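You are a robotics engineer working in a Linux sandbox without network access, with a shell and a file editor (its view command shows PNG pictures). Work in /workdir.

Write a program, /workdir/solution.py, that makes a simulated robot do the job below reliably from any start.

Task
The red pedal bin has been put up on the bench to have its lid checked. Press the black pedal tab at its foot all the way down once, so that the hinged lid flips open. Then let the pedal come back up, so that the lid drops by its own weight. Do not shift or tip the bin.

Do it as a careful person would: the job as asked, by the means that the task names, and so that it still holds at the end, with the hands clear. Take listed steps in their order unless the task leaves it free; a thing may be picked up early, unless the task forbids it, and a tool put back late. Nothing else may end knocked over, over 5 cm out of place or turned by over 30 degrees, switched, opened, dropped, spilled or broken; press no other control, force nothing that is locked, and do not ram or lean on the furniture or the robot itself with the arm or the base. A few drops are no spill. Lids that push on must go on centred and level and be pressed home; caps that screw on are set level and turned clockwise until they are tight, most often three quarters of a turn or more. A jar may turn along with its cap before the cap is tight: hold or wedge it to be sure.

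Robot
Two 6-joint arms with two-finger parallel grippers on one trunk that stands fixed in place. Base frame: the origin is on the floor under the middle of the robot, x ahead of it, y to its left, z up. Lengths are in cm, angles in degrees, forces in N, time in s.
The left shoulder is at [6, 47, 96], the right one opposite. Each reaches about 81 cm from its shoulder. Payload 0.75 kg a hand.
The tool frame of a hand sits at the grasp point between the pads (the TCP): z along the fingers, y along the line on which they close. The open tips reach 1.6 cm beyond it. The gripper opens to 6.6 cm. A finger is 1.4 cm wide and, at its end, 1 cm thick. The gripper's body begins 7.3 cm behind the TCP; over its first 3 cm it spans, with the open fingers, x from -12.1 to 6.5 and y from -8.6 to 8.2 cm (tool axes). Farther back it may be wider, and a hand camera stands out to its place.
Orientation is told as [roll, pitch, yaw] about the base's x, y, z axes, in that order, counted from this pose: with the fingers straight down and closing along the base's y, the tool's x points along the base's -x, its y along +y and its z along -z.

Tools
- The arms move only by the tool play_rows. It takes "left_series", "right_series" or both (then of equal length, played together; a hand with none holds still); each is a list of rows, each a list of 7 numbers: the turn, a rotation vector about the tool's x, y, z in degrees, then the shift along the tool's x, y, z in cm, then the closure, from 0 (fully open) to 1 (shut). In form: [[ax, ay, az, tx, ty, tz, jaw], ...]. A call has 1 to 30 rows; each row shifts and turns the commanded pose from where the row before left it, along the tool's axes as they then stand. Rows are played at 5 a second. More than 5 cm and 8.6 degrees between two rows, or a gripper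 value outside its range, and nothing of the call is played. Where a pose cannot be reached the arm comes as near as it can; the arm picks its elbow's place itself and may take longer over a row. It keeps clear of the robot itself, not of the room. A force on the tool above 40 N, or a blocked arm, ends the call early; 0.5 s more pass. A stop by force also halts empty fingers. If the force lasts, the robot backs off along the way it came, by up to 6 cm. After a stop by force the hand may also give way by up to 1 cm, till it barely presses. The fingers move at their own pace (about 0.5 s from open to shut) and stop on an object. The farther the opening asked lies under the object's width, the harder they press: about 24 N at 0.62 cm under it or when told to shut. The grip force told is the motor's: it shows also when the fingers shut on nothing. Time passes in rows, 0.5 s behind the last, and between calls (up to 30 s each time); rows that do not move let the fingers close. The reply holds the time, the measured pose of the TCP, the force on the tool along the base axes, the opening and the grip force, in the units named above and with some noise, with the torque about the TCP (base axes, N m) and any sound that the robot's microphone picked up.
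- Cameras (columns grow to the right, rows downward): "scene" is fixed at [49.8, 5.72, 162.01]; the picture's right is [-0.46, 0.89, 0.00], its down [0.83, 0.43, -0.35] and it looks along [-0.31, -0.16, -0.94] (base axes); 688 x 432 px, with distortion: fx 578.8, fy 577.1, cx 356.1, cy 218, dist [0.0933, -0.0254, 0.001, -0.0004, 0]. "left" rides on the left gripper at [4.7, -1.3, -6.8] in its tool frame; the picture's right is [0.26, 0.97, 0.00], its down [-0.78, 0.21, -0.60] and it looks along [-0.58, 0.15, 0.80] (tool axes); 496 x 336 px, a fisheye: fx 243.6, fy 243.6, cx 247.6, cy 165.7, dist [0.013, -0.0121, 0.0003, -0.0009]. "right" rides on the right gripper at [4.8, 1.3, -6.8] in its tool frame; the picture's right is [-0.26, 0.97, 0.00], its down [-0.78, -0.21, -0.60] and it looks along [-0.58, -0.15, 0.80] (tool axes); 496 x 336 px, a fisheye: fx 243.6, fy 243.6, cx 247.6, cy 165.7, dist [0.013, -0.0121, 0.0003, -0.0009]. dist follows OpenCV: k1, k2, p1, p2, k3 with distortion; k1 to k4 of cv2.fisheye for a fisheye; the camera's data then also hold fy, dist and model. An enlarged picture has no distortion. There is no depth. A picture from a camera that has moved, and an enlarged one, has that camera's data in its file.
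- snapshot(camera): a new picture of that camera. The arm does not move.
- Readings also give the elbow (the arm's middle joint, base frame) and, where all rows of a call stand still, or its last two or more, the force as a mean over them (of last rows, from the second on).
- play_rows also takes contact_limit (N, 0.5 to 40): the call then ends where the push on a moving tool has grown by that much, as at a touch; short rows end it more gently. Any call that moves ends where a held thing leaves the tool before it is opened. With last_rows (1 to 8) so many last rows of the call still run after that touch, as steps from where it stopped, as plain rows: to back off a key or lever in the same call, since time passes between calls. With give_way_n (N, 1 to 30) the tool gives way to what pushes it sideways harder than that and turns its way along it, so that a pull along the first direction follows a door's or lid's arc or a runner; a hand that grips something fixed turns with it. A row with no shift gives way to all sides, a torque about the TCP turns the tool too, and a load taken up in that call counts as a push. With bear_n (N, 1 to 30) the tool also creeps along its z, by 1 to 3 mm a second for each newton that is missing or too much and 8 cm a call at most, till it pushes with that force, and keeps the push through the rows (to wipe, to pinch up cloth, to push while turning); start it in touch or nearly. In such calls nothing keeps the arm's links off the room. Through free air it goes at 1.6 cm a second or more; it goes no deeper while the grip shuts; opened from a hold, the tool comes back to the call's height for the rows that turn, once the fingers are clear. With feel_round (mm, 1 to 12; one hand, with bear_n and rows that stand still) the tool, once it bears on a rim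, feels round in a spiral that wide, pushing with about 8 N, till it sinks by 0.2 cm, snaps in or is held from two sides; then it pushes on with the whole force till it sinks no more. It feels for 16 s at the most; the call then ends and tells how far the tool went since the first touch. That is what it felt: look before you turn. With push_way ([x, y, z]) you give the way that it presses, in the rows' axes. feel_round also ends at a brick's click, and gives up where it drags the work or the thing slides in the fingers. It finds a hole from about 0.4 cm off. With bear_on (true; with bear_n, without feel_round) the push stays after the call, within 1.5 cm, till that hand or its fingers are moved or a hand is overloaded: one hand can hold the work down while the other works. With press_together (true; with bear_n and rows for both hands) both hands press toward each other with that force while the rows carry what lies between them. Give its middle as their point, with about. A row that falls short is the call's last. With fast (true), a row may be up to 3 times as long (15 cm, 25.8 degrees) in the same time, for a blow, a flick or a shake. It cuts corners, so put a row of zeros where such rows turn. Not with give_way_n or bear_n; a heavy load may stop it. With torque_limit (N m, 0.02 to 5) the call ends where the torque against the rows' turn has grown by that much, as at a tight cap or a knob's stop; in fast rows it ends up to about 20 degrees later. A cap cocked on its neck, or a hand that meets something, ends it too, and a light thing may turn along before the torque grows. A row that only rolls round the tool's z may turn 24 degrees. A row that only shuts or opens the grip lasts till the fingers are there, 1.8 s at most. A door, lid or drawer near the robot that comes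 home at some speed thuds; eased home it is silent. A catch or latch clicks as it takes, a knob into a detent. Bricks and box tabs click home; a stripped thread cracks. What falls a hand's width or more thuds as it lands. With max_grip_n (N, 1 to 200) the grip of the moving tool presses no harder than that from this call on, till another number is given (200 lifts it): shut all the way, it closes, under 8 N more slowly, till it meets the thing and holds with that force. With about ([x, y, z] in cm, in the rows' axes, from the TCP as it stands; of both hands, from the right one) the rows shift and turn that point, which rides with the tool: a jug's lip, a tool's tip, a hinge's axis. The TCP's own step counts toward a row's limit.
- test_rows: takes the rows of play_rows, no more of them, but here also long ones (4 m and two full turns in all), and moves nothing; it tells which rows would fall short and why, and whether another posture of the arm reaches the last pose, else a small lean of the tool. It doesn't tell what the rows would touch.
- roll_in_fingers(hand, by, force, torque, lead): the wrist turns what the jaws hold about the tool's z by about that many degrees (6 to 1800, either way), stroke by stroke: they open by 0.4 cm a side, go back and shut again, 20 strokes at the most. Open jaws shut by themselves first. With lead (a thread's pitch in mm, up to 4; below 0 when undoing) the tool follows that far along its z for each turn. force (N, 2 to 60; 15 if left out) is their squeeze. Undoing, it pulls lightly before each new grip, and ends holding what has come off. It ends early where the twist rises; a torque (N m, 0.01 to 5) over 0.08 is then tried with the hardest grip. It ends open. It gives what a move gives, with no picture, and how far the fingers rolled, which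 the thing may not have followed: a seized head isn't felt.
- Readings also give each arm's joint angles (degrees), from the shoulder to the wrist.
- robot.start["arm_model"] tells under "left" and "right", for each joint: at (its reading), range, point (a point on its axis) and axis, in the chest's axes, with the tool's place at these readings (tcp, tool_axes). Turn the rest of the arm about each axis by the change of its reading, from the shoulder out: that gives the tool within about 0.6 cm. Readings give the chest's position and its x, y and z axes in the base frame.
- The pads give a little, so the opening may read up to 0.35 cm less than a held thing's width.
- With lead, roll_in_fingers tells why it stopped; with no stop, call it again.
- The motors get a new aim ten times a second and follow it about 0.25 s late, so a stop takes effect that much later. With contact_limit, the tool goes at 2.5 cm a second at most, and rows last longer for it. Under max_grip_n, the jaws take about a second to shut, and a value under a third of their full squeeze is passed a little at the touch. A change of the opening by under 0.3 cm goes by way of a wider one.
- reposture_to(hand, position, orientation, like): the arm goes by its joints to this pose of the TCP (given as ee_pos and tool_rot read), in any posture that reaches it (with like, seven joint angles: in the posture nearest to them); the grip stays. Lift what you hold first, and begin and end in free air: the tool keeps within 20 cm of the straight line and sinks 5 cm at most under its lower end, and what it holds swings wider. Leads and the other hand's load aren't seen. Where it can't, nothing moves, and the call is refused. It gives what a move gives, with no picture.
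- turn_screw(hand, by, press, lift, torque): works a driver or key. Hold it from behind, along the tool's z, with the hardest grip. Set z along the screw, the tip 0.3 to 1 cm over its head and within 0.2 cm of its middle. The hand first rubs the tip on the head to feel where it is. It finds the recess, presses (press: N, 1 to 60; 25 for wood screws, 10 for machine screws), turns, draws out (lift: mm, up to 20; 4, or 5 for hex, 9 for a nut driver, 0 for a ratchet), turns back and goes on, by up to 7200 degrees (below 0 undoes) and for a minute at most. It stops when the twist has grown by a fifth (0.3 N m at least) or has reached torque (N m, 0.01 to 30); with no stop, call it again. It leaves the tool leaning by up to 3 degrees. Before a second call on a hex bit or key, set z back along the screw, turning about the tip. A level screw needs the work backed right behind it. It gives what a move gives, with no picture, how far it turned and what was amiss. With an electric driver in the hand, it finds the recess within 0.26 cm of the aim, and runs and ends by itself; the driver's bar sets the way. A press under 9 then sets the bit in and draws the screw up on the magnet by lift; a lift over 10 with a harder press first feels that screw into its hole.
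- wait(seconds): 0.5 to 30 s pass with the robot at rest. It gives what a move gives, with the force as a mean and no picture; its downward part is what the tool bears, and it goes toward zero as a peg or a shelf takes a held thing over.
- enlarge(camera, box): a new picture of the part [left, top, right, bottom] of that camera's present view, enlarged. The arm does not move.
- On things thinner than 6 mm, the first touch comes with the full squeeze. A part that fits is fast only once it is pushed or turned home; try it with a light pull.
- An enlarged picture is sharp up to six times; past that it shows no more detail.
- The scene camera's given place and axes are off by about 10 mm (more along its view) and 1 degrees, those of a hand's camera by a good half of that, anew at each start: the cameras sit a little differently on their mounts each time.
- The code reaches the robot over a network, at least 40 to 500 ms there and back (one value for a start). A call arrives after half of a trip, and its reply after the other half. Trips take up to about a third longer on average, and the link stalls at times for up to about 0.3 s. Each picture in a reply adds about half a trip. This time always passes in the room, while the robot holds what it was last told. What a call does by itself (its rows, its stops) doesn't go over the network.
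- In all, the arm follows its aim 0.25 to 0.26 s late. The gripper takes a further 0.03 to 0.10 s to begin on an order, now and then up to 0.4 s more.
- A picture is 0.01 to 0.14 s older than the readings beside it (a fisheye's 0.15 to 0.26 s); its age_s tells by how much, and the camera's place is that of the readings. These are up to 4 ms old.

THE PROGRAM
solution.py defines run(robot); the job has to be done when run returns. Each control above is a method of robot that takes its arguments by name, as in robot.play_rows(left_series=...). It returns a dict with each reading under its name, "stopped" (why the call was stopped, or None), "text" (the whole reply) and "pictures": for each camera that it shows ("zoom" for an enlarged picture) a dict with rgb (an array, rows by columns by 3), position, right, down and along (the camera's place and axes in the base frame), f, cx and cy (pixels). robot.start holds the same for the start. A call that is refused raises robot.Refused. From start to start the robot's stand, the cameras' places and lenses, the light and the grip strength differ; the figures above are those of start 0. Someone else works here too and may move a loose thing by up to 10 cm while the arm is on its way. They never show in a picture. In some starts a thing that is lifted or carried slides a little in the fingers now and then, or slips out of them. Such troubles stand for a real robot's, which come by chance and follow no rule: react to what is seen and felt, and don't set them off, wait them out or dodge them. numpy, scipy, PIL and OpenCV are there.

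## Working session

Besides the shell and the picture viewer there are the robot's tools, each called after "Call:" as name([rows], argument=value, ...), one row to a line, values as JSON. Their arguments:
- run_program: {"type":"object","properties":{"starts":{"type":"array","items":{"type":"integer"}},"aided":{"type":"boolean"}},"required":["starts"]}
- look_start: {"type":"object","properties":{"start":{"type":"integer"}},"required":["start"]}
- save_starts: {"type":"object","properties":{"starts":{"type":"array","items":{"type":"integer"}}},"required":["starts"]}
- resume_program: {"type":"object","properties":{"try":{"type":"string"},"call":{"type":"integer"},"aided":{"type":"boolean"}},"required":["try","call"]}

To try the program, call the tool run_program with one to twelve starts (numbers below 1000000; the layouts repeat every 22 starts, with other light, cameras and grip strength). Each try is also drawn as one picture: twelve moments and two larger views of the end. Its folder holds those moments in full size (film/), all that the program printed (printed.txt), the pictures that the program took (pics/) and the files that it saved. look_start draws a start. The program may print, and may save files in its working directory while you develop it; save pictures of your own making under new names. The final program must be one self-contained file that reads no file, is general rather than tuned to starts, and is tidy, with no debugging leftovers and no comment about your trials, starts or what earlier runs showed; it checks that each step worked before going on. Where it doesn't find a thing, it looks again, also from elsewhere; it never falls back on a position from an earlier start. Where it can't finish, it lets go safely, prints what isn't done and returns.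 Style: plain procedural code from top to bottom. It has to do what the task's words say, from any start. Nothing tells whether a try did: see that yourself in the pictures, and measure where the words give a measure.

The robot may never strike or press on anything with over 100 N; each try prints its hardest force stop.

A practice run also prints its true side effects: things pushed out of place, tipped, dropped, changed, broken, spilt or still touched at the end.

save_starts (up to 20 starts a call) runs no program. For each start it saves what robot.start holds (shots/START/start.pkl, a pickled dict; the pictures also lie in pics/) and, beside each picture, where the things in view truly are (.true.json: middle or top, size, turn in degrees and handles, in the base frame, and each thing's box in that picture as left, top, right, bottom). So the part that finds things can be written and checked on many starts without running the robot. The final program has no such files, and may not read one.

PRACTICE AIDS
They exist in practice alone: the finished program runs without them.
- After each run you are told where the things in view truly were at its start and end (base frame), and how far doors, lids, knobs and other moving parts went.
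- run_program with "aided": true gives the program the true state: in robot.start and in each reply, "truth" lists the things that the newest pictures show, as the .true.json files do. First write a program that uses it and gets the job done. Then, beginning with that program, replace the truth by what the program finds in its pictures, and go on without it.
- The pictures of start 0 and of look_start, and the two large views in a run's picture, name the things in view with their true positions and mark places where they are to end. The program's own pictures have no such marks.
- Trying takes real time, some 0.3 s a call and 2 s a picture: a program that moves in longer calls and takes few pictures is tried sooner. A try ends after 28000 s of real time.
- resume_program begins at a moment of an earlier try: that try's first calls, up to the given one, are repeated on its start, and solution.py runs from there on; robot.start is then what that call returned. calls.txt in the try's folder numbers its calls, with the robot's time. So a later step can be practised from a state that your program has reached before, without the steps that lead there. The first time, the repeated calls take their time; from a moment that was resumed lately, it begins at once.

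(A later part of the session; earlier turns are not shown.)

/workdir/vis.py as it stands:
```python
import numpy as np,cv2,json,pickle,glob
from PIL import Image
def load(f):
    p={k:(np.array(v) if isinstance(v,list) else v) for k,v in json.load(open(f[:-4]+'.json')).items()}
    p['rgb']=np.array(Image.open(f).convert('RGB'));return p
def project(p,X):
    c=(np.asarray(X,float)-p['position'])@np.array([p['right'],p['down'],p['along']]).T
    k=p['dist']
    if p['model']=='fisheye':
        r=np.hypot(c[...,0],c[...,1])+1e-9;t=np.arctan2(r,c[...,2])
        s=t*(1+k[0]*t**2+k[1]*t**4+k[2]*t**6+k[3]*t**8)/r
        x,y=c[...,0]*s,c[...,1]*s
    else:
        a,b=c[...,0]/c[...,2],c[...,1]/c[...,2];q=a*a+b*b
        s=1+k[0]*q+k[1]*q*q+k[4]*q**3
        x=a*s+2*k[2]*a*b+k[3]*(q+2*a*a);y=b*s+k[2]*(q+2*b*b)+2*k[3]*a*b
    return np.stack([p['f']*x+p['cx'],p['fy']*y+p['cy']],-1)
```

View /workdir/pics/c.png

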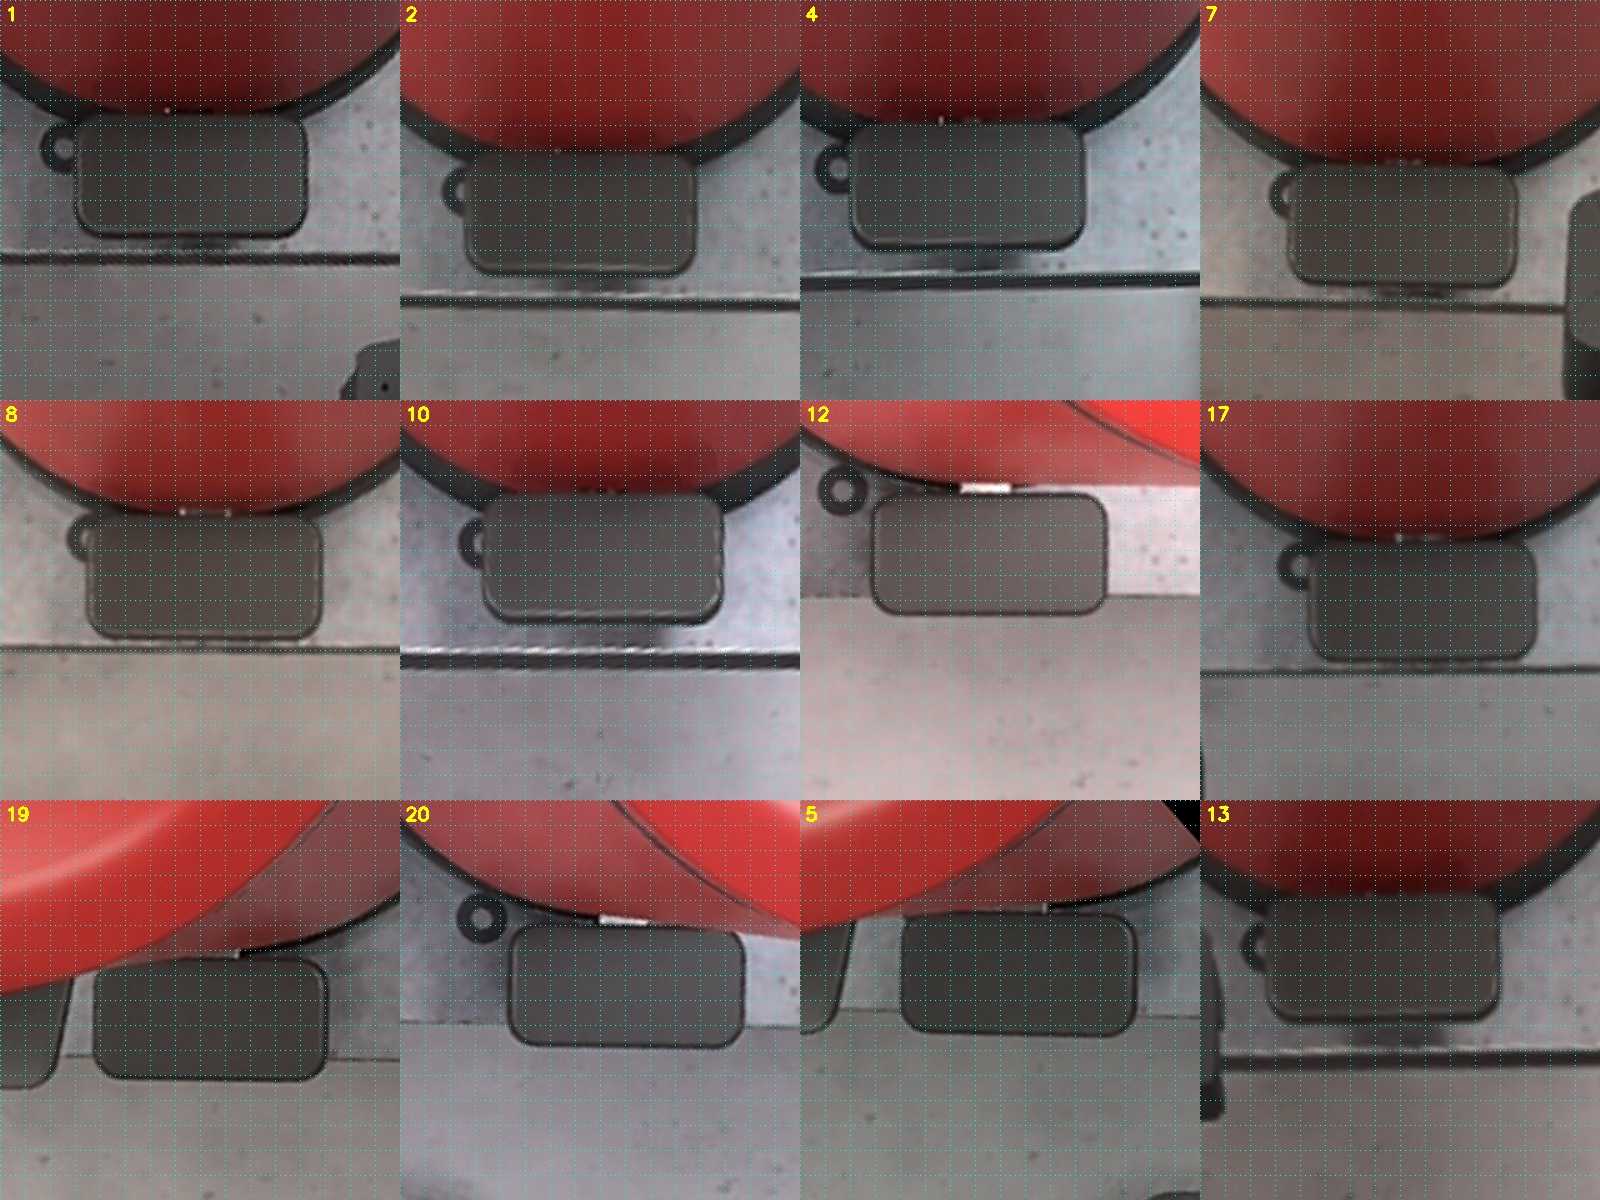

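```bash
cd /workdir; cat > fit.py <<'E'
import itertools,numpy as np,cv2
from scipy.ndimage import map_coordinates
from vis import project,load
S=dict(R=12.4,RING=-2.4,AXIS=15.1,HD=2.43,HW=4.63,CR=1.2,TH=0.9)
HEIGHT=34.
def redness(p):
    c=cv2.GaussianBlur(p['rgb'].astype(np.float32),(0,0),0.8)
    return (c[...,0]-c[...,1:].max(-1))/(c[...,0]+15)
def rays(p,step):
    v,u=np.mgrid[step//2:p['rgb'].shape[0]:step,step//2:p['rgb'].shape[1]:step]
    u,v=u.ravel(),v.ravel()
    K=np.array([[p['f'],0,p['cx']],[0,p['fy'],p['cy']],[0,0,1]])
    px=np.stack([u,v],-1).astype(float)[:,None]
    if p['model']=='fisheye':
        x,y=(u-p['cx'])/p['f'],(v-p['cy'])/p['fy'];rd=np.hypot(x,y)+1e-9;t=rd.copy();k=p['dist']
        for _ in range(6): t=rd/(1+k[0]*t**2+k[1]*t**4+k[2]*t**6+k[3]*t**8)
        c=np.stack([x/rd*np.sin(t),y/rd*np.sin(t),np.cos(t)],-1)
    else:
        c=np.c_[cv2.undistortPoints(px,K,np.array(p['dist']))[:,0],np.ones(len(u))]
    return u,v,c@np.array([p['right'],p['down'],p['along']])
def fit_body(pics,xs,ys,zs,step=10):
    sc=np.zeros((len(xs),len(ys),len(zs)));tot=0
    for p in pics:
        u,v,d=rays(p,step)
        red=redness(p)[v,u]>.42
        lum=p['rgb'].max(-1);dark=lum[v,u]<.45*np.percentile(lum,90)
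        w=np.where(red,1.,np.where(dark,-.05,-1.));tot+=red.sum()
        d=d/np.hypot(d[:,0],d[:,1])[:,None];o=p['position']
        for i,x in enumerate(xs):
            for j,y in enumerate(ys):
                al=d[:,0]*(x-o[0])+d[:,1]*(y-o[1]);h=S['R']**2-((x-o[0])**2+(y-o[1])**2-al**2)
                m=h>0;h=np.sqrt(h[m]);a=al[m]
                z1=o[2]+np.maximum(a-h,0)*d[m,2];z2=o[2]+np.maximum(a+h,0)*d[m,2]
                lo,hi=np.minimum(z1,z2),np.maximum(z1,z2)
                sc[i,j]+=((hi>zs[:,None])&(lo<zs[:,None]+HEIGHT)&(a+h>0))@w[m]
    i,j,k=np.unravel_index(sc.argmax(),sc.shape)
    return np.array([xs[i],ys[j],zs[k]]),sc.max()/max(tot,1),tot
def outline(S):
    a=np.radians(np.arange(7.5,360,15));n=np.c_[np.cos(a),np.sin(a)]
    P=[np.sign(n)*[S['HD']-S['CR'],S['HW']-S['CR']]+S['CR']*n];N=[n]
    for s in(-1,1):
        t=np.linspace(-1,1,16)*(S['HW']-S['CR']);P.append(np.c_[t*0+s*S['HD'],t]);N.append(np.tile([s,0],(16,1)))
        t=np.linspace(-1,1,10)*(S['HD']-S['CR']);P.append(np.c_[t,t*0+s*S['HW']]);N.append(np.tile([0,s],(10,1)))
    P,N=np.vstack(P),np.vstack(N)
    return P@[1,1j],N@[1,1j]
def edges(p,q,S):
    """q: N x 4 pedal x,y,z,yaw"""
    P,N=outline(S);c=(q[:,0]+1j*q[:,1])[:,None];u=np.exp(1j*np.radians(q[:,3]))[:,None];z=q[:,2:3]
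    cam=p['position'][0]+1j*p['position'][1]
    P=c+u*P;N=u*N
    Z=z-S['TH']*(((cam-P)*N.conj()).real>0)
    ax=c+u*S['AXIS'];to=(cam-ax);span=np.arccos(np.clip(S['R']/abs(to),0,1))
    a=np.linspace(-1,1,40);a=a[abs(a)>.0]
    n=to/abs(to)*np.exp(1j*span*a)
    return (P,Z,N),(ax+S['R']*n,z+S['RING']+0*n.real,n)
def sample(p,img,xy,z):
    uv=project(p,np.stack([xy.real,xy.imag,z],-1))
    return map_coordinates(img,[uv[...,1],uv[...,0]],order=1,cval=np.nan)
def feats(p):
    red=redness(p);c=cv2.GaussianBlur(p['rgb'].astype(np.float32),(0,0),0.8)
    return np.log(c[...,0]+10)+red,red
def score(p,F,q,d,S,parts=False):
    (P,Z,N),(P2,Z2,N2)=edges(p,q,S)
    a=np.nan_to_num(sample(p,F[0],P+d*N,Z)-sample(p,F[0],P-d*N,Z))
    b=np.nan_to_num(sample(p,F[1],P2-d*N2,Z2)-sample(p,F[1],P2+d*N2,Z2))
    a=np.tanh(np.maximum(a,0)/.5);b=np.tanh(np.maximum(b,0)/.5)
    if parts: return a,b
    return a.mean(1)+.5*b.mean(1)
G=np.array(list(itertools.product((0,-1,1),repeat=4)),float)
def polish(p,F,q,S,ds=(.8,.4,.2,.12)):
    for d in ds:
        for _ in range(25):
            Q=q+G*[d/2,d/2,d/2,d*2];k=score(p,F,Q,d,S).argmax();q=Q[k]
            if k==0:break
    return q
def find(p,near):
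    b,fr,tot=fit_body([p],near[0]+np.arange(-13,13.1,1),near[1]+np.arange(-13,13.1,1),near[2]+np.arange(-5,5.1,1),8)
    F=feats(p)
    Q=np.array([[b[0]+dx-S['AXIS']*np.cos(np.radians(a)),b[1]+dy-S['AXIS']*np.sin(np.radians(a)),b[2]-S['RING']+dz,a] for a in range(-80,81,3) for dx in(-1,0,1) for dy in (-1,0,1) for dz in (-3,-1.5,0,1.5,3)])
    q=Q[score(p,F,Q,.8,S).argmax()]
    q=polish(p,F,q,S)
    return q,b,fr,F
def draw(p,q,S=S):
    im=cv2.resize(p['rgb'],None,fx=2,fy=2,interpolation=cv2.INTER_CUBIC)
    for P,Z,N in edges(p,q[None],S):
        for u,v in project(p,np.stack([P.real,P.imag,Z],-1))[0]: cv2.circle(im,(int(round(2*u+.5)),int(round(2*v+.5))),1,(0,255,0),-1)
    return im
E
cat > t1.py <<'E'
from fit import *
import pickle,os,json,time
np.set_printoptions(precision=2,suppress=True,linewidth=200)
for i in sorted(int(d) for d in os.listdir('shots')):
    s=pickle.load(open(f'shots/{i}/start.pkl','rb'))
    T={t['name']:t for t in json.load(open(f'shots/{i}/pics/000_scene.true.json'))['things']}
    t=time.time();b,fr,tot=fit_body(s['pictures'].values(),np.arange(40,86,2.),np.arange(-40,41,2.),np.arange(70,100,2.))
    print(i,b-[*T['rag bin']['centre'][:2],84],round(fr,2),tot,round(time.time()-t,1))
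E
python3 t1.py
cat > t2.py <<'E'
from fit import *
import glob,json
from PIL import Image
np.set_printoptions(precision=2,suppress=True,linewidth=200)
ims=[];out=[]
for s in [0,2,3,4,5,6,7,8,9,10,11,12]:
    f=sorted(x for x in glob.glob(f'runs/005_start{s}/pics/*.png') if '000_' not in x and 'scene' not in x)
    T={t['name']:t for t in json.load(open(f'shots/{s}/pics/000_scene.true.json'))['things']}
    c=np.array(T['rag bin']['centre'])
    for k in (0,2,3):
        p=load(f[k]);q,b,fr,F=find(p,np.array([c[0]+1.3,c[1]-2.2,85]))
        a,bb=score(p,F,q[None],.3,S,True)
        print(s,k,'body',b-[c[0],c[1],84],round(fr,2),'ped',q-[c[0]-15.1,c[1],86.4,0],round(a.mean(),2),round(bb.mean(),2))
        ims.append(draw(p,q)[:380,200:800]);out.append((f[k],q))
import pickle;pickle.dump(out,open('fits.pkl','wb'))
Image.fromarray(np.vstack([np.hstack(ims[k:k+3]) for k in range(0,15,3)])).save('pics/f.png')
E
python3 t2.py
```

```text
0 [ 0. -1. -2.] 0.89 628 0.4
1 [ 5.  1. -8.] 0.86 470 0.3
2 [ 1.  0. -2.] 0.92 555 0.3
3 [0. 1. 0.] 0.86 673 0.3
4 [1. 1. 0.] 0.85 468 0.3
5 [1. 0. 0.] 0.89 625 0.3
6 [ 2. -1.  0.] 0.88 553 0.5
7 [ 1.  1. -4.] 0.89 622 0.3
8 [1. 0. 0.] 0.86 585 0.3
9 [0. 1. 2.] 0.83 584 0.3
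10 [1. 1. 0.] 0.86 487 0.3
11 [ 3.  0. -4.] 0.9 585 0.3
12 [ 1. -1. -2.] 0.83 712 0.3
13 [ 5.  2. -4.] 0.88 481 0.3
14 [ 1.  0. -4.] 0.9 796 0.3
15 [ 1.  0. -4.] 0.9 681 0.3
16 [ 1.  0. -2.] 0.87 501 0.4
17 [ 3.  0. -6.] 0.88 578 0.4
18 [ 1.  2. -2.] 0.88 599 0.4
19 [-1.  0. -2.] 0.85 667 0.5
20 [1. 0. 2.] 0.82 756 0.4
21 [1. 0. 0.] 0.85 546 0.3
22 [ 0. -1.  0.] 0.81 303 0.3
23 [ 1.  3. -4.] 0.81 602 0.3
24 [-3.  0.  4.] 0.86 550 0.4
25 [ 2.  1. -6.] 0.94 645 0.3
44 [ 0. -1.  0.] 0.86 568 0.4
45 [ 1.  1. -4.] 0.88 368 0.4
0 0 body [ 2.3 -0.2 -2. ] 0.99 ped [ 0.62 -0.7   0.56  1.16] 0.69 0.46
0 2 body [ 1.3 -0.2 -2. ] 0.97 ped [ 0.6  -0.6   0.18  1.  ] 0.59 0.57
0 3 body [ 1.3 -0.2 -2. ] 0.95 ped [ 0.64 -0.5   0.08  0.68] 0.58 0.58
2 0 body [ 2.3 -0.2 -3. ] 0.96 ped [ 0.77  1.46  0.4  -5.68] 0.55 0.58
2 2 body [ 1.3 -1.2 -3. ] 0.97 ped [ 0.42  0.62  0.34 -7.  ] 0.46 0.67
2 3 body [ 1.3 -1.2 -4. ] 0.97 ped [ 0.35  0.16  0.1  -6.8 ] 0.49 0.69
3 0 body [ 2.3  0.8 -1. ] 0.98 ped [ 1.5  -0.03  0.14  2.56] 0.61 0.49
3 2 body [ 1.3  1.8 -3. ] 0.98 ped [ 0.8   0.41 -0.38  3.6 ] 0.52 0.59
3 3 body [ 1.3  1.8 -2. ] 0.96 ped [ 0.74  0.35 -0.4   4.  ] 0.5 0.63
4 0 body [ 1.3 -0.2 -2. ] 0.98 ped [-0.14 -0.62  0.38  1.48] 0.66 0.48
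4 2 body [ 0.3 -0.2  0. ] 0.97 ped [ 0.06 -0.5  -0.02  1.16] 0.62 0.52
4 3 body [ 1.3  0.8 -4. ] 0.98 ped [ 0.14 -0.39 -0.06  1.12] 0.59 0.54
5 0 body [ 0.3  1.8 -4. ] 0.96 ped [-1.52  3.34  2.4  -0.12] 0.61 0.4
5 2 body [ 1.3  2.8 -3. ] 0.97 ped [ 0.3   2.18 -0.12  0.84] 0.47 0.67
5 3 body [ 1.3  2.8 -3. ] 0.99 ped [0.65 2.13 0.04 0.96] 0.45 0.64
6 0 body [2.3 0.8 0. ] 0.97 ped [ 0.64 -0.85  3.2   5.6 ] 0.54 0.6
6 2 body [ 2.3  1.8 -4. ] 0.96 ped [0.38 0.68 0.86 3.48] 0.38 0.55
6 3 body [ 1.3  1.8 -4. ] 0.98 ped [-0.24  0.42  1.48  4.84] 0.55 0.56
7 0 body [ 1.3  1.8 -4. ] 0.97 ped [ 0.26  0.3  -0.14  2.76] 0.56 0.53
7 2 body [ 0.3  1.8 -2. ] 0.96 ped [ 0.24  0.37 -0.34  3.36] 0.53 0.56
7 3 body [ 1.3  1.8 -4. ] 0.96 ped [ 0.2   0.44 -0.42  3.4 ] 0.58 0.54
8 0 body [ 2.3 -0.2 -2. ] 0.99 ped [ 1.22  0.66  1.02 -1.96] 0.54 0.59
8 2 body [ 1.3 -0.2 -1. ] 0.98 ped [ 0.96  0.82  0.9  -3.16] 0.46 0.67
8 3 body [ 1.3 -0.2 -1. ] 0.99 ped [  1.45   3.57   0.76 -14.24] 0.39 0.67
9 0 body [ 1.3  1.8 -1. ] 0.98 ped [-0.3   0.75  2.14  2.8 ] 0.66 0.46
9 2 body [ 1.3  1.8 -4. ] 0.99 ped [-0.22  0.26  1.46  2.52] 0.49 0.53
9 3 body [0.3 0.8 0. ] 0.98 ped [-0.12  0.1   1.24  2.76] 0.46 0.58
10 0 body [ 2.3  2.8 -3. ] 0.98 ped [0.24 1.31 0.44 3.12] 0.65 0.42
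10 2 body [ 1.3  2.8 -4. ] 0.96 ped [-0.2   1.2   0.02  3.72] 0.61 0.53
10 3 body [ 1.3  2.8 -4. ] 0.94 ped [-0.16  1.3  -0.32  4.04] 0.55 0.6
11 0 body [ 3.3  1.8 -4. ] 0.97 ped [ 0.66  1.44  1.28 -0.92] 0.6 0.43
11 2 body [ 2.3  1.8 -4. ] 0.96 ped [0.95 1.09 0.36 0.  ] 0.53 0.57
11 3 body [1.3 1.8 0. ] 0.94 ped [ 1.    0.9  -0.26 -0.2 ] 0.59 0.58
12 0 body [ 1.3  0.8 -3. ] 0.99 ped [-0.1   0.06  0.32  1.32] 0.58 0.59
12 2 body [ 1.3  0.8 -4. ] 0.98 ped [ 0.37 -0.17  0.12  0.96] 0.55 0.62
12 3 body [ 1.3  0.8 -3. ] 0.96 ped [ 0.5  -0.26 -0.02  0.6 ] 0.5 0.57
```

View /workdir/pics/f.png

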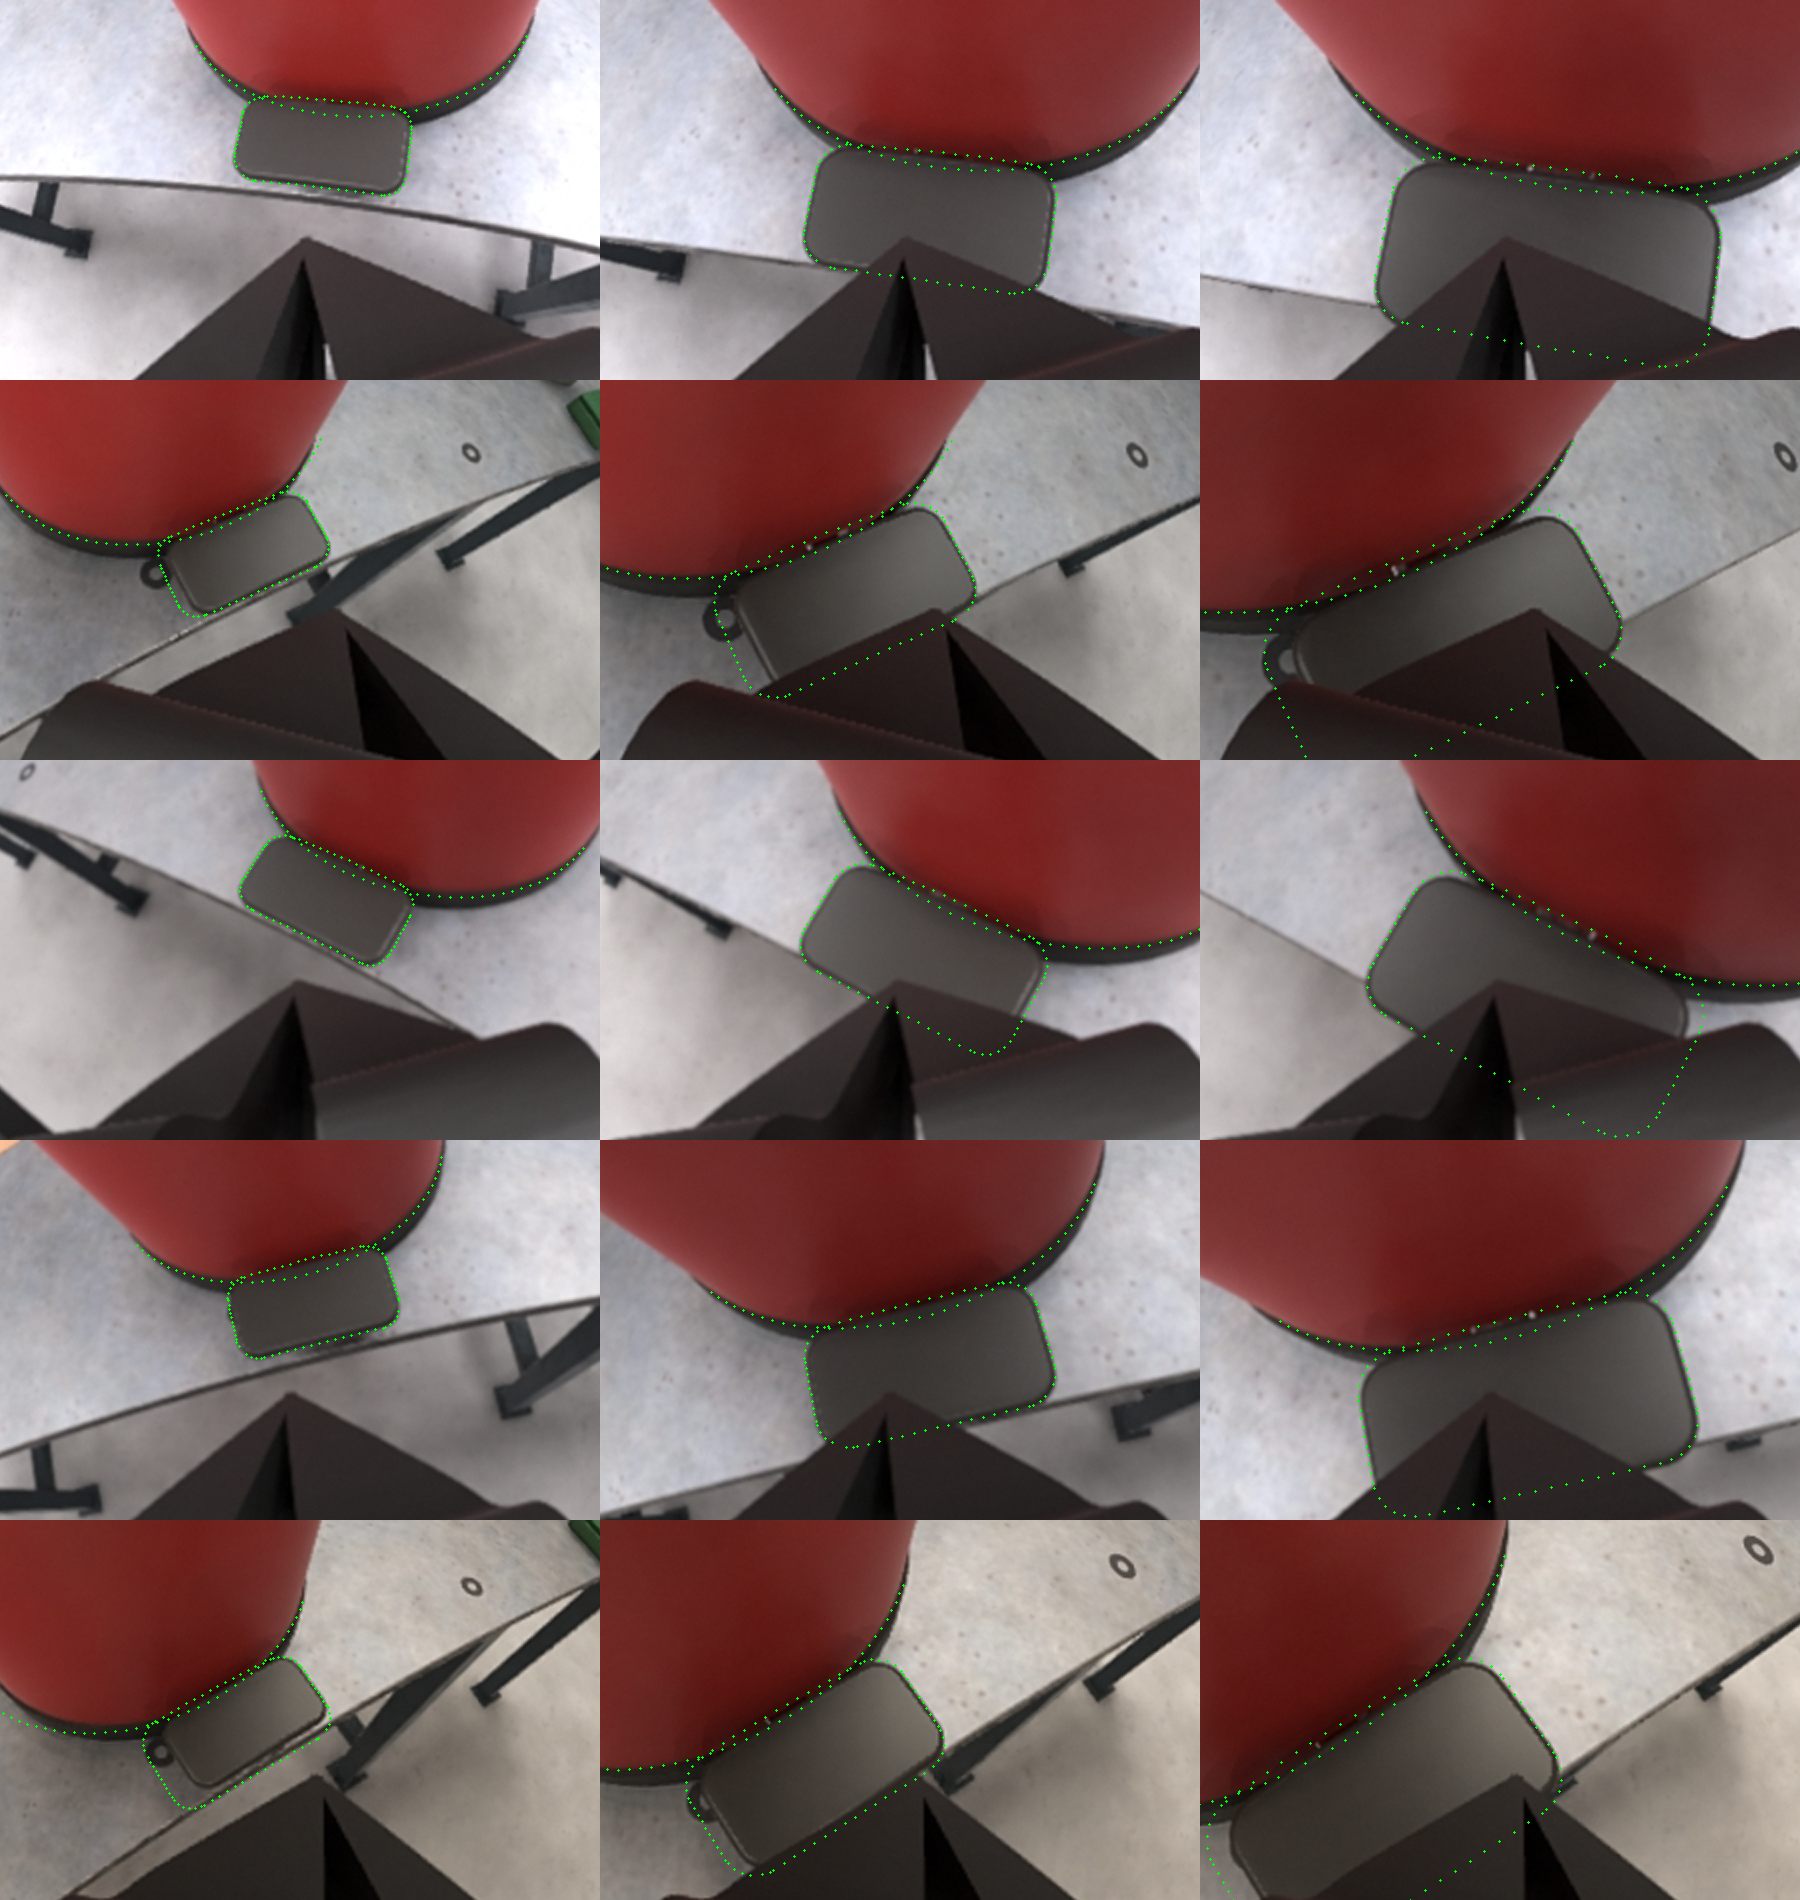

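```bash
cd /workdir; cat > fit2.py <<'E'
import itertools,numpy as np,cv2
from scipy.ndimage import map_coordinates
from scipy.spatial.transform import Rotation
from vis import project,load
from fit import redness,rays
S=dict(R=12.4,RING=-2.4,AXIS=15.1,HD=2.45,HW=4.7,CR=1.2,TH=0.7,TAPER=0.)
def outline(S):
    a=np.radians(np.arange(11.25,360,22.5));n=np.c_[np.cos(a),np.sin(a)]
    P=[np.sign(n)*[S['HD']-S['CR'],S['HW']-S['CR']]+S['CR']*n];N=[n]
    for s in(-1,1):
        t=np.linspace(-1,1,14)*(S['HW']-S['CR']);P.append(np.c_[t*0+s*S['HD'],t]);N.append(np.tile([s,0],(14,1)))
        t=np.linspace(-1,1,8)*(S['HD']-S['CR']);P.append(np.c_[t,t*0+s*S['HW']]);N.append(np.tile([0,s],(8,1)))
    P,N=np.vstack(P),np.vstack(N)
    return P@[1,1j],N@[1,1j]
def model(p,q,S):
    """edge points and normals in the bin frame for camera at pose q (6)"""
    R=Rotation.from_euler('zyx',q[3:],degrees=True).as_matrix()
    c=R.T@(p['position']-q[:3]);cam=c[0]+1j*c[1]
    P,N=outline(S);Z=-S['TH']*(((cam-P)*N.conj()).real>0)
    to=cam-S['AXIS'];span=np.arccos(min(1,S['R']/abs(to)))
    a=np.r_[np.linspace(-.95,.95,40),np.repeat([-1,1],12)];n=to/abs(to)*np.exp(1j*span*a)
    z=S['RING']+np.r_[np.zeros(40),np.tile(np.linspace(1,14,12),2)]
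    B=S['AXIS']+(S['R']+S['TAPER']*(z-S['RING']))*n
    hid=cam+(B-cam)*c[2]/(c[2]-z);hid=(abs(hid.real)<S['HD']+.3)&(abs(hid.imag)<S['HW']+.3)&(z<0)
    X=np.r_[np.c_[P.real,P.imag,Z],np.c_[B.real,B.imag,z]];N=np.r_[N,n];N=np.c_[N.real,N.imag,0*N.real]
    return X@R.T+q[:3],N@R.T,np.r_[np.zeros(len(P),int),np.ones(len(B),int)],np.r_[np.zeros(len(P),bool),hid]
def feats(p):
    c=cv2.GaussianBlur(p['rgb'].astype(np.float32),(0,0),0.8)
    return np.log(c[...,0]+10),-(c[...,0]-c[...,1:].max(-1))/(c[...,0]+15),c[...,0]-c[...,1]
def draw(p,q,S=S,E=None):
    im=cv2.resize(p['rgb'],None,fx=2,fy=2,interpolation=cv2.INTER_CUBIC)
    X,N,k,h=model(p,q,S)
    for u,v in project(p,X[~h]): cv2.circle(im,(int(round(2*u+.5)),int(round(2*v+.5))),1,(0,255,0),-1)
    return im
E
cat > cal2.py <<'E'
from fit2 import *
from scipy.optimize import least_squares
from scipy.sparse import lil_matrix
import pickle
from PIL import Image
np.set_printoptions(precision=2,suppress=True,linewidth=200)
fits=pickle.load(open('fits.pkl','rb'))
keep=[i for i in range(36) if i not in (12,14,15,17,20,21,4,5)]
pics=[load(fits[i][0]) for i in keep];Q=np.array([np.r_[fits[i][1],0,0] for i in keep]);F=[feats(p) for p in pics]
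keys=['R','RING','AXIS','HD','CR','TH','TAPER']
for it,w in enumerate([6,4,3,2.5,2.5]):
    obs=[]
    for p,q,f in zip(pics,Q,F):
        X,N,k,h=model(p,q,S);uv=project(p,X);n=project(p,X+.01*N)-uv
        T=np.cross(N,[0,0,1.]);T[-24:]=[0,0,1];t=project(p,X+.01*T)-uv;t/=np.linalg.norm(t,axis=1)[:,None]
        n=n-t*(n*t).sum(1)[:,None];n/=np.linalg.norm(n,axis=1)[:,None]
        s=np.arange(-w,w+.01,.25);pt=uv[:,None]+n[:,None]*s[:,None]
        g=[]
        for im in (f[0],-f[2]/150):
            sm=lambda x:map_coordinates(im,[x[...,1],x[...,0]],order=1,cval=np.nan)
            g.append(np.nan_to_num(sm(pt+n[:,None])-sm(pt-n[:,None])))
        g=np.where(k[:,None]==0,g[0],g[1]);j=g.argmax(1);ok=(g.max(1)>.12)&~h&(j>0)&(j<len(s)-1)
        obs.append((pt[np.arange(len(j)),j],n,ok))
    def res(x):
        s=dict(S,**dict(zip(keys,x[:len(keys)])));r=[]
        for p,q,(e,n,ok) in zip(pics,x[len(keys):].reshape(-1,6),obs):
            r.append(np.r_[((project(p,model(p,q,s)[0])-e)*n).sum(1)*ok,q[4:]*.1])
        return np.concatenate(r)
    x0=np.r_[[S[k] for k in keys],Q.ravel()];m=len(res(x0))//len(pics)
    sp=lil_matrix((m*len(pics),len(x0)));sp[:,:len(keys)]=1
    for i in range(len(pics)): sp[i*m:(i+1)*m,len(keys)+6*i:len(keys)+6*i+6]=1
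    r=least_squares(res,x0,jac_sparsity=sp,loss='cauchy',f_scale=.7,x_scale='jac',max_nfev=25)
    S.update(zip(keys,r.x[:len(keys)]));Q=r.x[len(keys):].reshape(-1,6)
    print({k:round(float(v),3) for k,v in S.items()},np.std(r.fun))
for i,q in zip(keep,Q): print(fits[i][0][9:],q)
ims=[draw(p,q,S)[:380,200:800] for p,q in zip(pics,Q)]
Image.fromarray(np.vstack([np.hstack(ims[k:k+3]) for k in range(0,12,3)])).save('pics/f.png')
E
time python3 cal2.py
```

```text
{'R': 12.352, 'RING': -1.995, 'AXIS': 15.179, 'HD': 2.487, 'HW': 4.7, 'CR': 1.325, 'TH': 0.641, 'TAPER': -0.003} 1.062870679190165
{'R': 12.345, 'RING': -1.899, 'AXIS': 15.18, 'HD': 2.504, 'HW': 4.7, 'CR': 1.312, 'TH': 0.596, 'TAPER': -0.004} 0.7268474754863242
{'R': 12.346, 'RING': -1.853, 'AXIS': 15.178, 'HD': 2.507, 'HW': 4.7, 'CR': 1.313, 'TH': 0.586, 'TAPER': -0.005} 0.5194247671896259
{'R': 12.344, 'RING': -1.832, 'AXIS': 15.173, 'HD': 2.51, 'HW': 4.7, 'CR': 1.312, 'TH': 0.59, 'TAPER': -0.004} 0.43326721225019
{'R': 12.344, 'RING': -1.811, 'AXIS': 15.17, 'HD': 2.511, 'HW': 4.7, 'CR': 1.303, 'TH': 0.593, 'TAPER': -0.004} 0.42355260240314724
start0/pics/009_right.png [43.68 -5.59 86.39  0.75 -1.43  0.18]
start0/pics/012_right.png [43.51 -5.53 86.22  0.31 -0.37 -0.45]
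start0/pics/014_right.png [43.44 -5.51 86.25  0.22 -0.8  -0.22]
start2/pics/009_left.png [48.77  1.13 86.05 -4.42 -1.46  3.12]
start3/pics/009_right.png [44.47 -4.91 86.17  2.11 -1.5  -0.82]
start3/pics/012_right.png [43.7  -4.46 85.62  2.52 -0.96 -0.92]
start3/pics/014_right.png [43.55 -4.54 85.67  3.35 -0.26 -0.2 ]
start4/pics/009_right.png [47.94 -5.59 86.17  1.06 -0.2  -1.52]
start4/pics/012_right.png [47.97 -5.45 86.01  1.13 -0.55 -1.29]
start4/pics/014_right.png [47.99 -5.34 86.02  1.14 -0.52 -1.26]
start5/pics/012_left.png [48.35  2.01 85.5   1.37  3.4  -1.95]
start6/pics/012_right.png [42.93 -4.69 87.86  3.39 -2.38 -1.44]
start7/pics/009_right.png [48.24 -4.58 85.87  2.36 -0.53  0.04]
start7/pics/012_right.png [48.1  -4.55 85.73  2.39 -0.93  0.18]
start8/pics/012_left.png [48.84  0.65 86.67 -3.62  3.07 -1.5 ]
start8/pics/014_left.png [ 49.46   3.48  86.62 -14.25   3.15   3.42]
start9/pics/009_right.png [42.77 -4.25 87.98  2.82 -1.23  0.75]
start9/pics/012_right.png [42.69 -4.73 87.53  2.49 -0.19  0.44]
start9/pics/014_right.png [42.65 -4.89 87.46  2.55  0.07  0.3 ]
start10/pics/009_right.png [48.24 -3.61 86.4   2.92 -3.08 -0.23]
start10/pics/012_right.png [47.74 -3.67 86.05  3.08 -1.54 -1.72]
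start10/pics/014_right.png [47.61 -3.63 85.91  3.07 -1.68 -1.68]
start11/pics/009_left.png [48.9   1.32 86.71  0.36 -1.45  0.66]
start11/pics/012_left.png [48.9   0.97 86.02  0.24 -1.38  1.1 ]
start11/pics/015_left.png [48.76  0.81 85.86  0.19 -1.26  1.6 ]
start12/pics/009_right.png [47.94 -4.83 86.19  1.23  1.09  0.82]
start12/pics/012_right.png [48.28 -5.07 86.11  0.5   0.33  0.53]
start12/pics/015_right.png [48.38 -5.21 86.04  0.12  0.04  0.43]
real	0m26.625s
user	0m26.445s
sys	0m0.316s
```

```bash
cd /workdir; cat > t3.py <<'E'
import pickle,numpy as np,cv2
from vis import *
from scipy.spatial.transform import Rotation as Rot
np.set_printoptions(precision=2,suppress=True,linewidth=200)
R0=np.diag([-1.,1,-1])
ims=[]
for s in [0,3,4,6,7,8,9,10,11,12]:
    L=pickle.load(open(f'runs/005_start{s}/log.pkl','rb'))
    D={t:r for t,r,c in L}
    print(s,[(t['name'],t.get('now'),t.get('tilt')) for t in D['obs1']['truth']],max(t.get('tilt',0) for _,r,_ in L for t in r['truth']))
    r=D['view1'];h=list(r['pictures'])[0];p=r['pictures'][h]
    if s==0: print(r.keys(),r['text'])
    r=D['view']
    P=np.array(D['view1'].get(h+'_ee_pos',[0,0,0]))
    m=[x for t,x,c in L if t=='view'][0]
    P=np.array(m[h+'_ee_pos']);R=Rot.from_euler('xyz',m[h+'_tool_rot'],degrees=True).as_matrix()@R0
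    print('   cam in tool',R.T@(p['position']-P),'f',p['f'],p['cx'],p['cy'])
    im=cv2.resize(np.max([D[k]['pictures'][h]['rgb'] for k in('view1','view2')],0),None,fx=3,fy=3,interpolation=cv2.INTER_CUBIC)
    for x,c in((.7,(0,255,0)),(-.7,(255,0,255))):
        u,v=project(p,P+R@[x,0,1.6]);cv2.circle(im,(int(3*u+1),int(3*v+1)),4,c,-1)
    ims.append(im[210:560,580:940])
from PIL import Image
Image.fromarray(np.vstack([np.hstack(ims[k:k+5]) for k in range(0,10,5)])).save('pics/f.png')
E
python3 t3.py
```

```text
0 [('rag bin pedal', 6.5, None), ('rag bin', None, 0)] 0
dict_keys(['stopped', 'text', 'taken', 'truth', 'pictures']) taken
   cam in tool [ 4.83  1.27 -6.85] f 243.6 247.6 165.7
3 [('rag bin pedal', 6.5, None), ('rag bin', None, 0)] 0
   cam in tool [ 4.8   1.36 -6.87] f 243.6 247.6 165.7
4 [('rag bin pedal', 6.5, None), ('rag bin', None, 0)] 0
   cam in tool [ 4.88  1.26 -6.87] f 243.6 247.6 165.7
6 [('rag bin pedal', 6.5, None), ('rag bin', None, 0)] 0
   cam in tool [ 4.74  1.41 -6.89] f 243.6 247.6 165.7
7 [('rag bin pedal', 6.5, None), ('rag bin', None, 0)] 0
   cam in tool [ 4.79  1.31 -6.93] f 243.6 247.6 165.7
8 [('rag bin pedal', 6.5, None), ('rag bin', None, 0), ('oiling sponge', None, None)] 0
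   cam in tool [ 4.77 -1.35 -6.74] f 243.6 247.6 165.7
9 [('rag bin pedal', 6.5, None), ('rag bin', None, 0)] 0
   cam in tool [ 4.79  1.22 -6.89] f 243.6 247.6 165.7
10 [('rag bin pedal', 6.5, None), ('rag bin', None, 0)] 0
   cam in tool [ 4.78  1.31 -6.81] f 243.6 247.6 165.7
11 [('rag bin pedal', 6.5, None), ('rag bin', None, 0), ('oiling sponge', None, None)] 0
   cam in tool [ 4.78 -1.27 -6.78] f 243.6 247.6 165.7
12 [('rag bin pedal', 6.5, None), ('rag bin', None, 0)] 0
   cam in tool [ 4.89  1.24 -6.85] f 243.6 247.6 165.7
```

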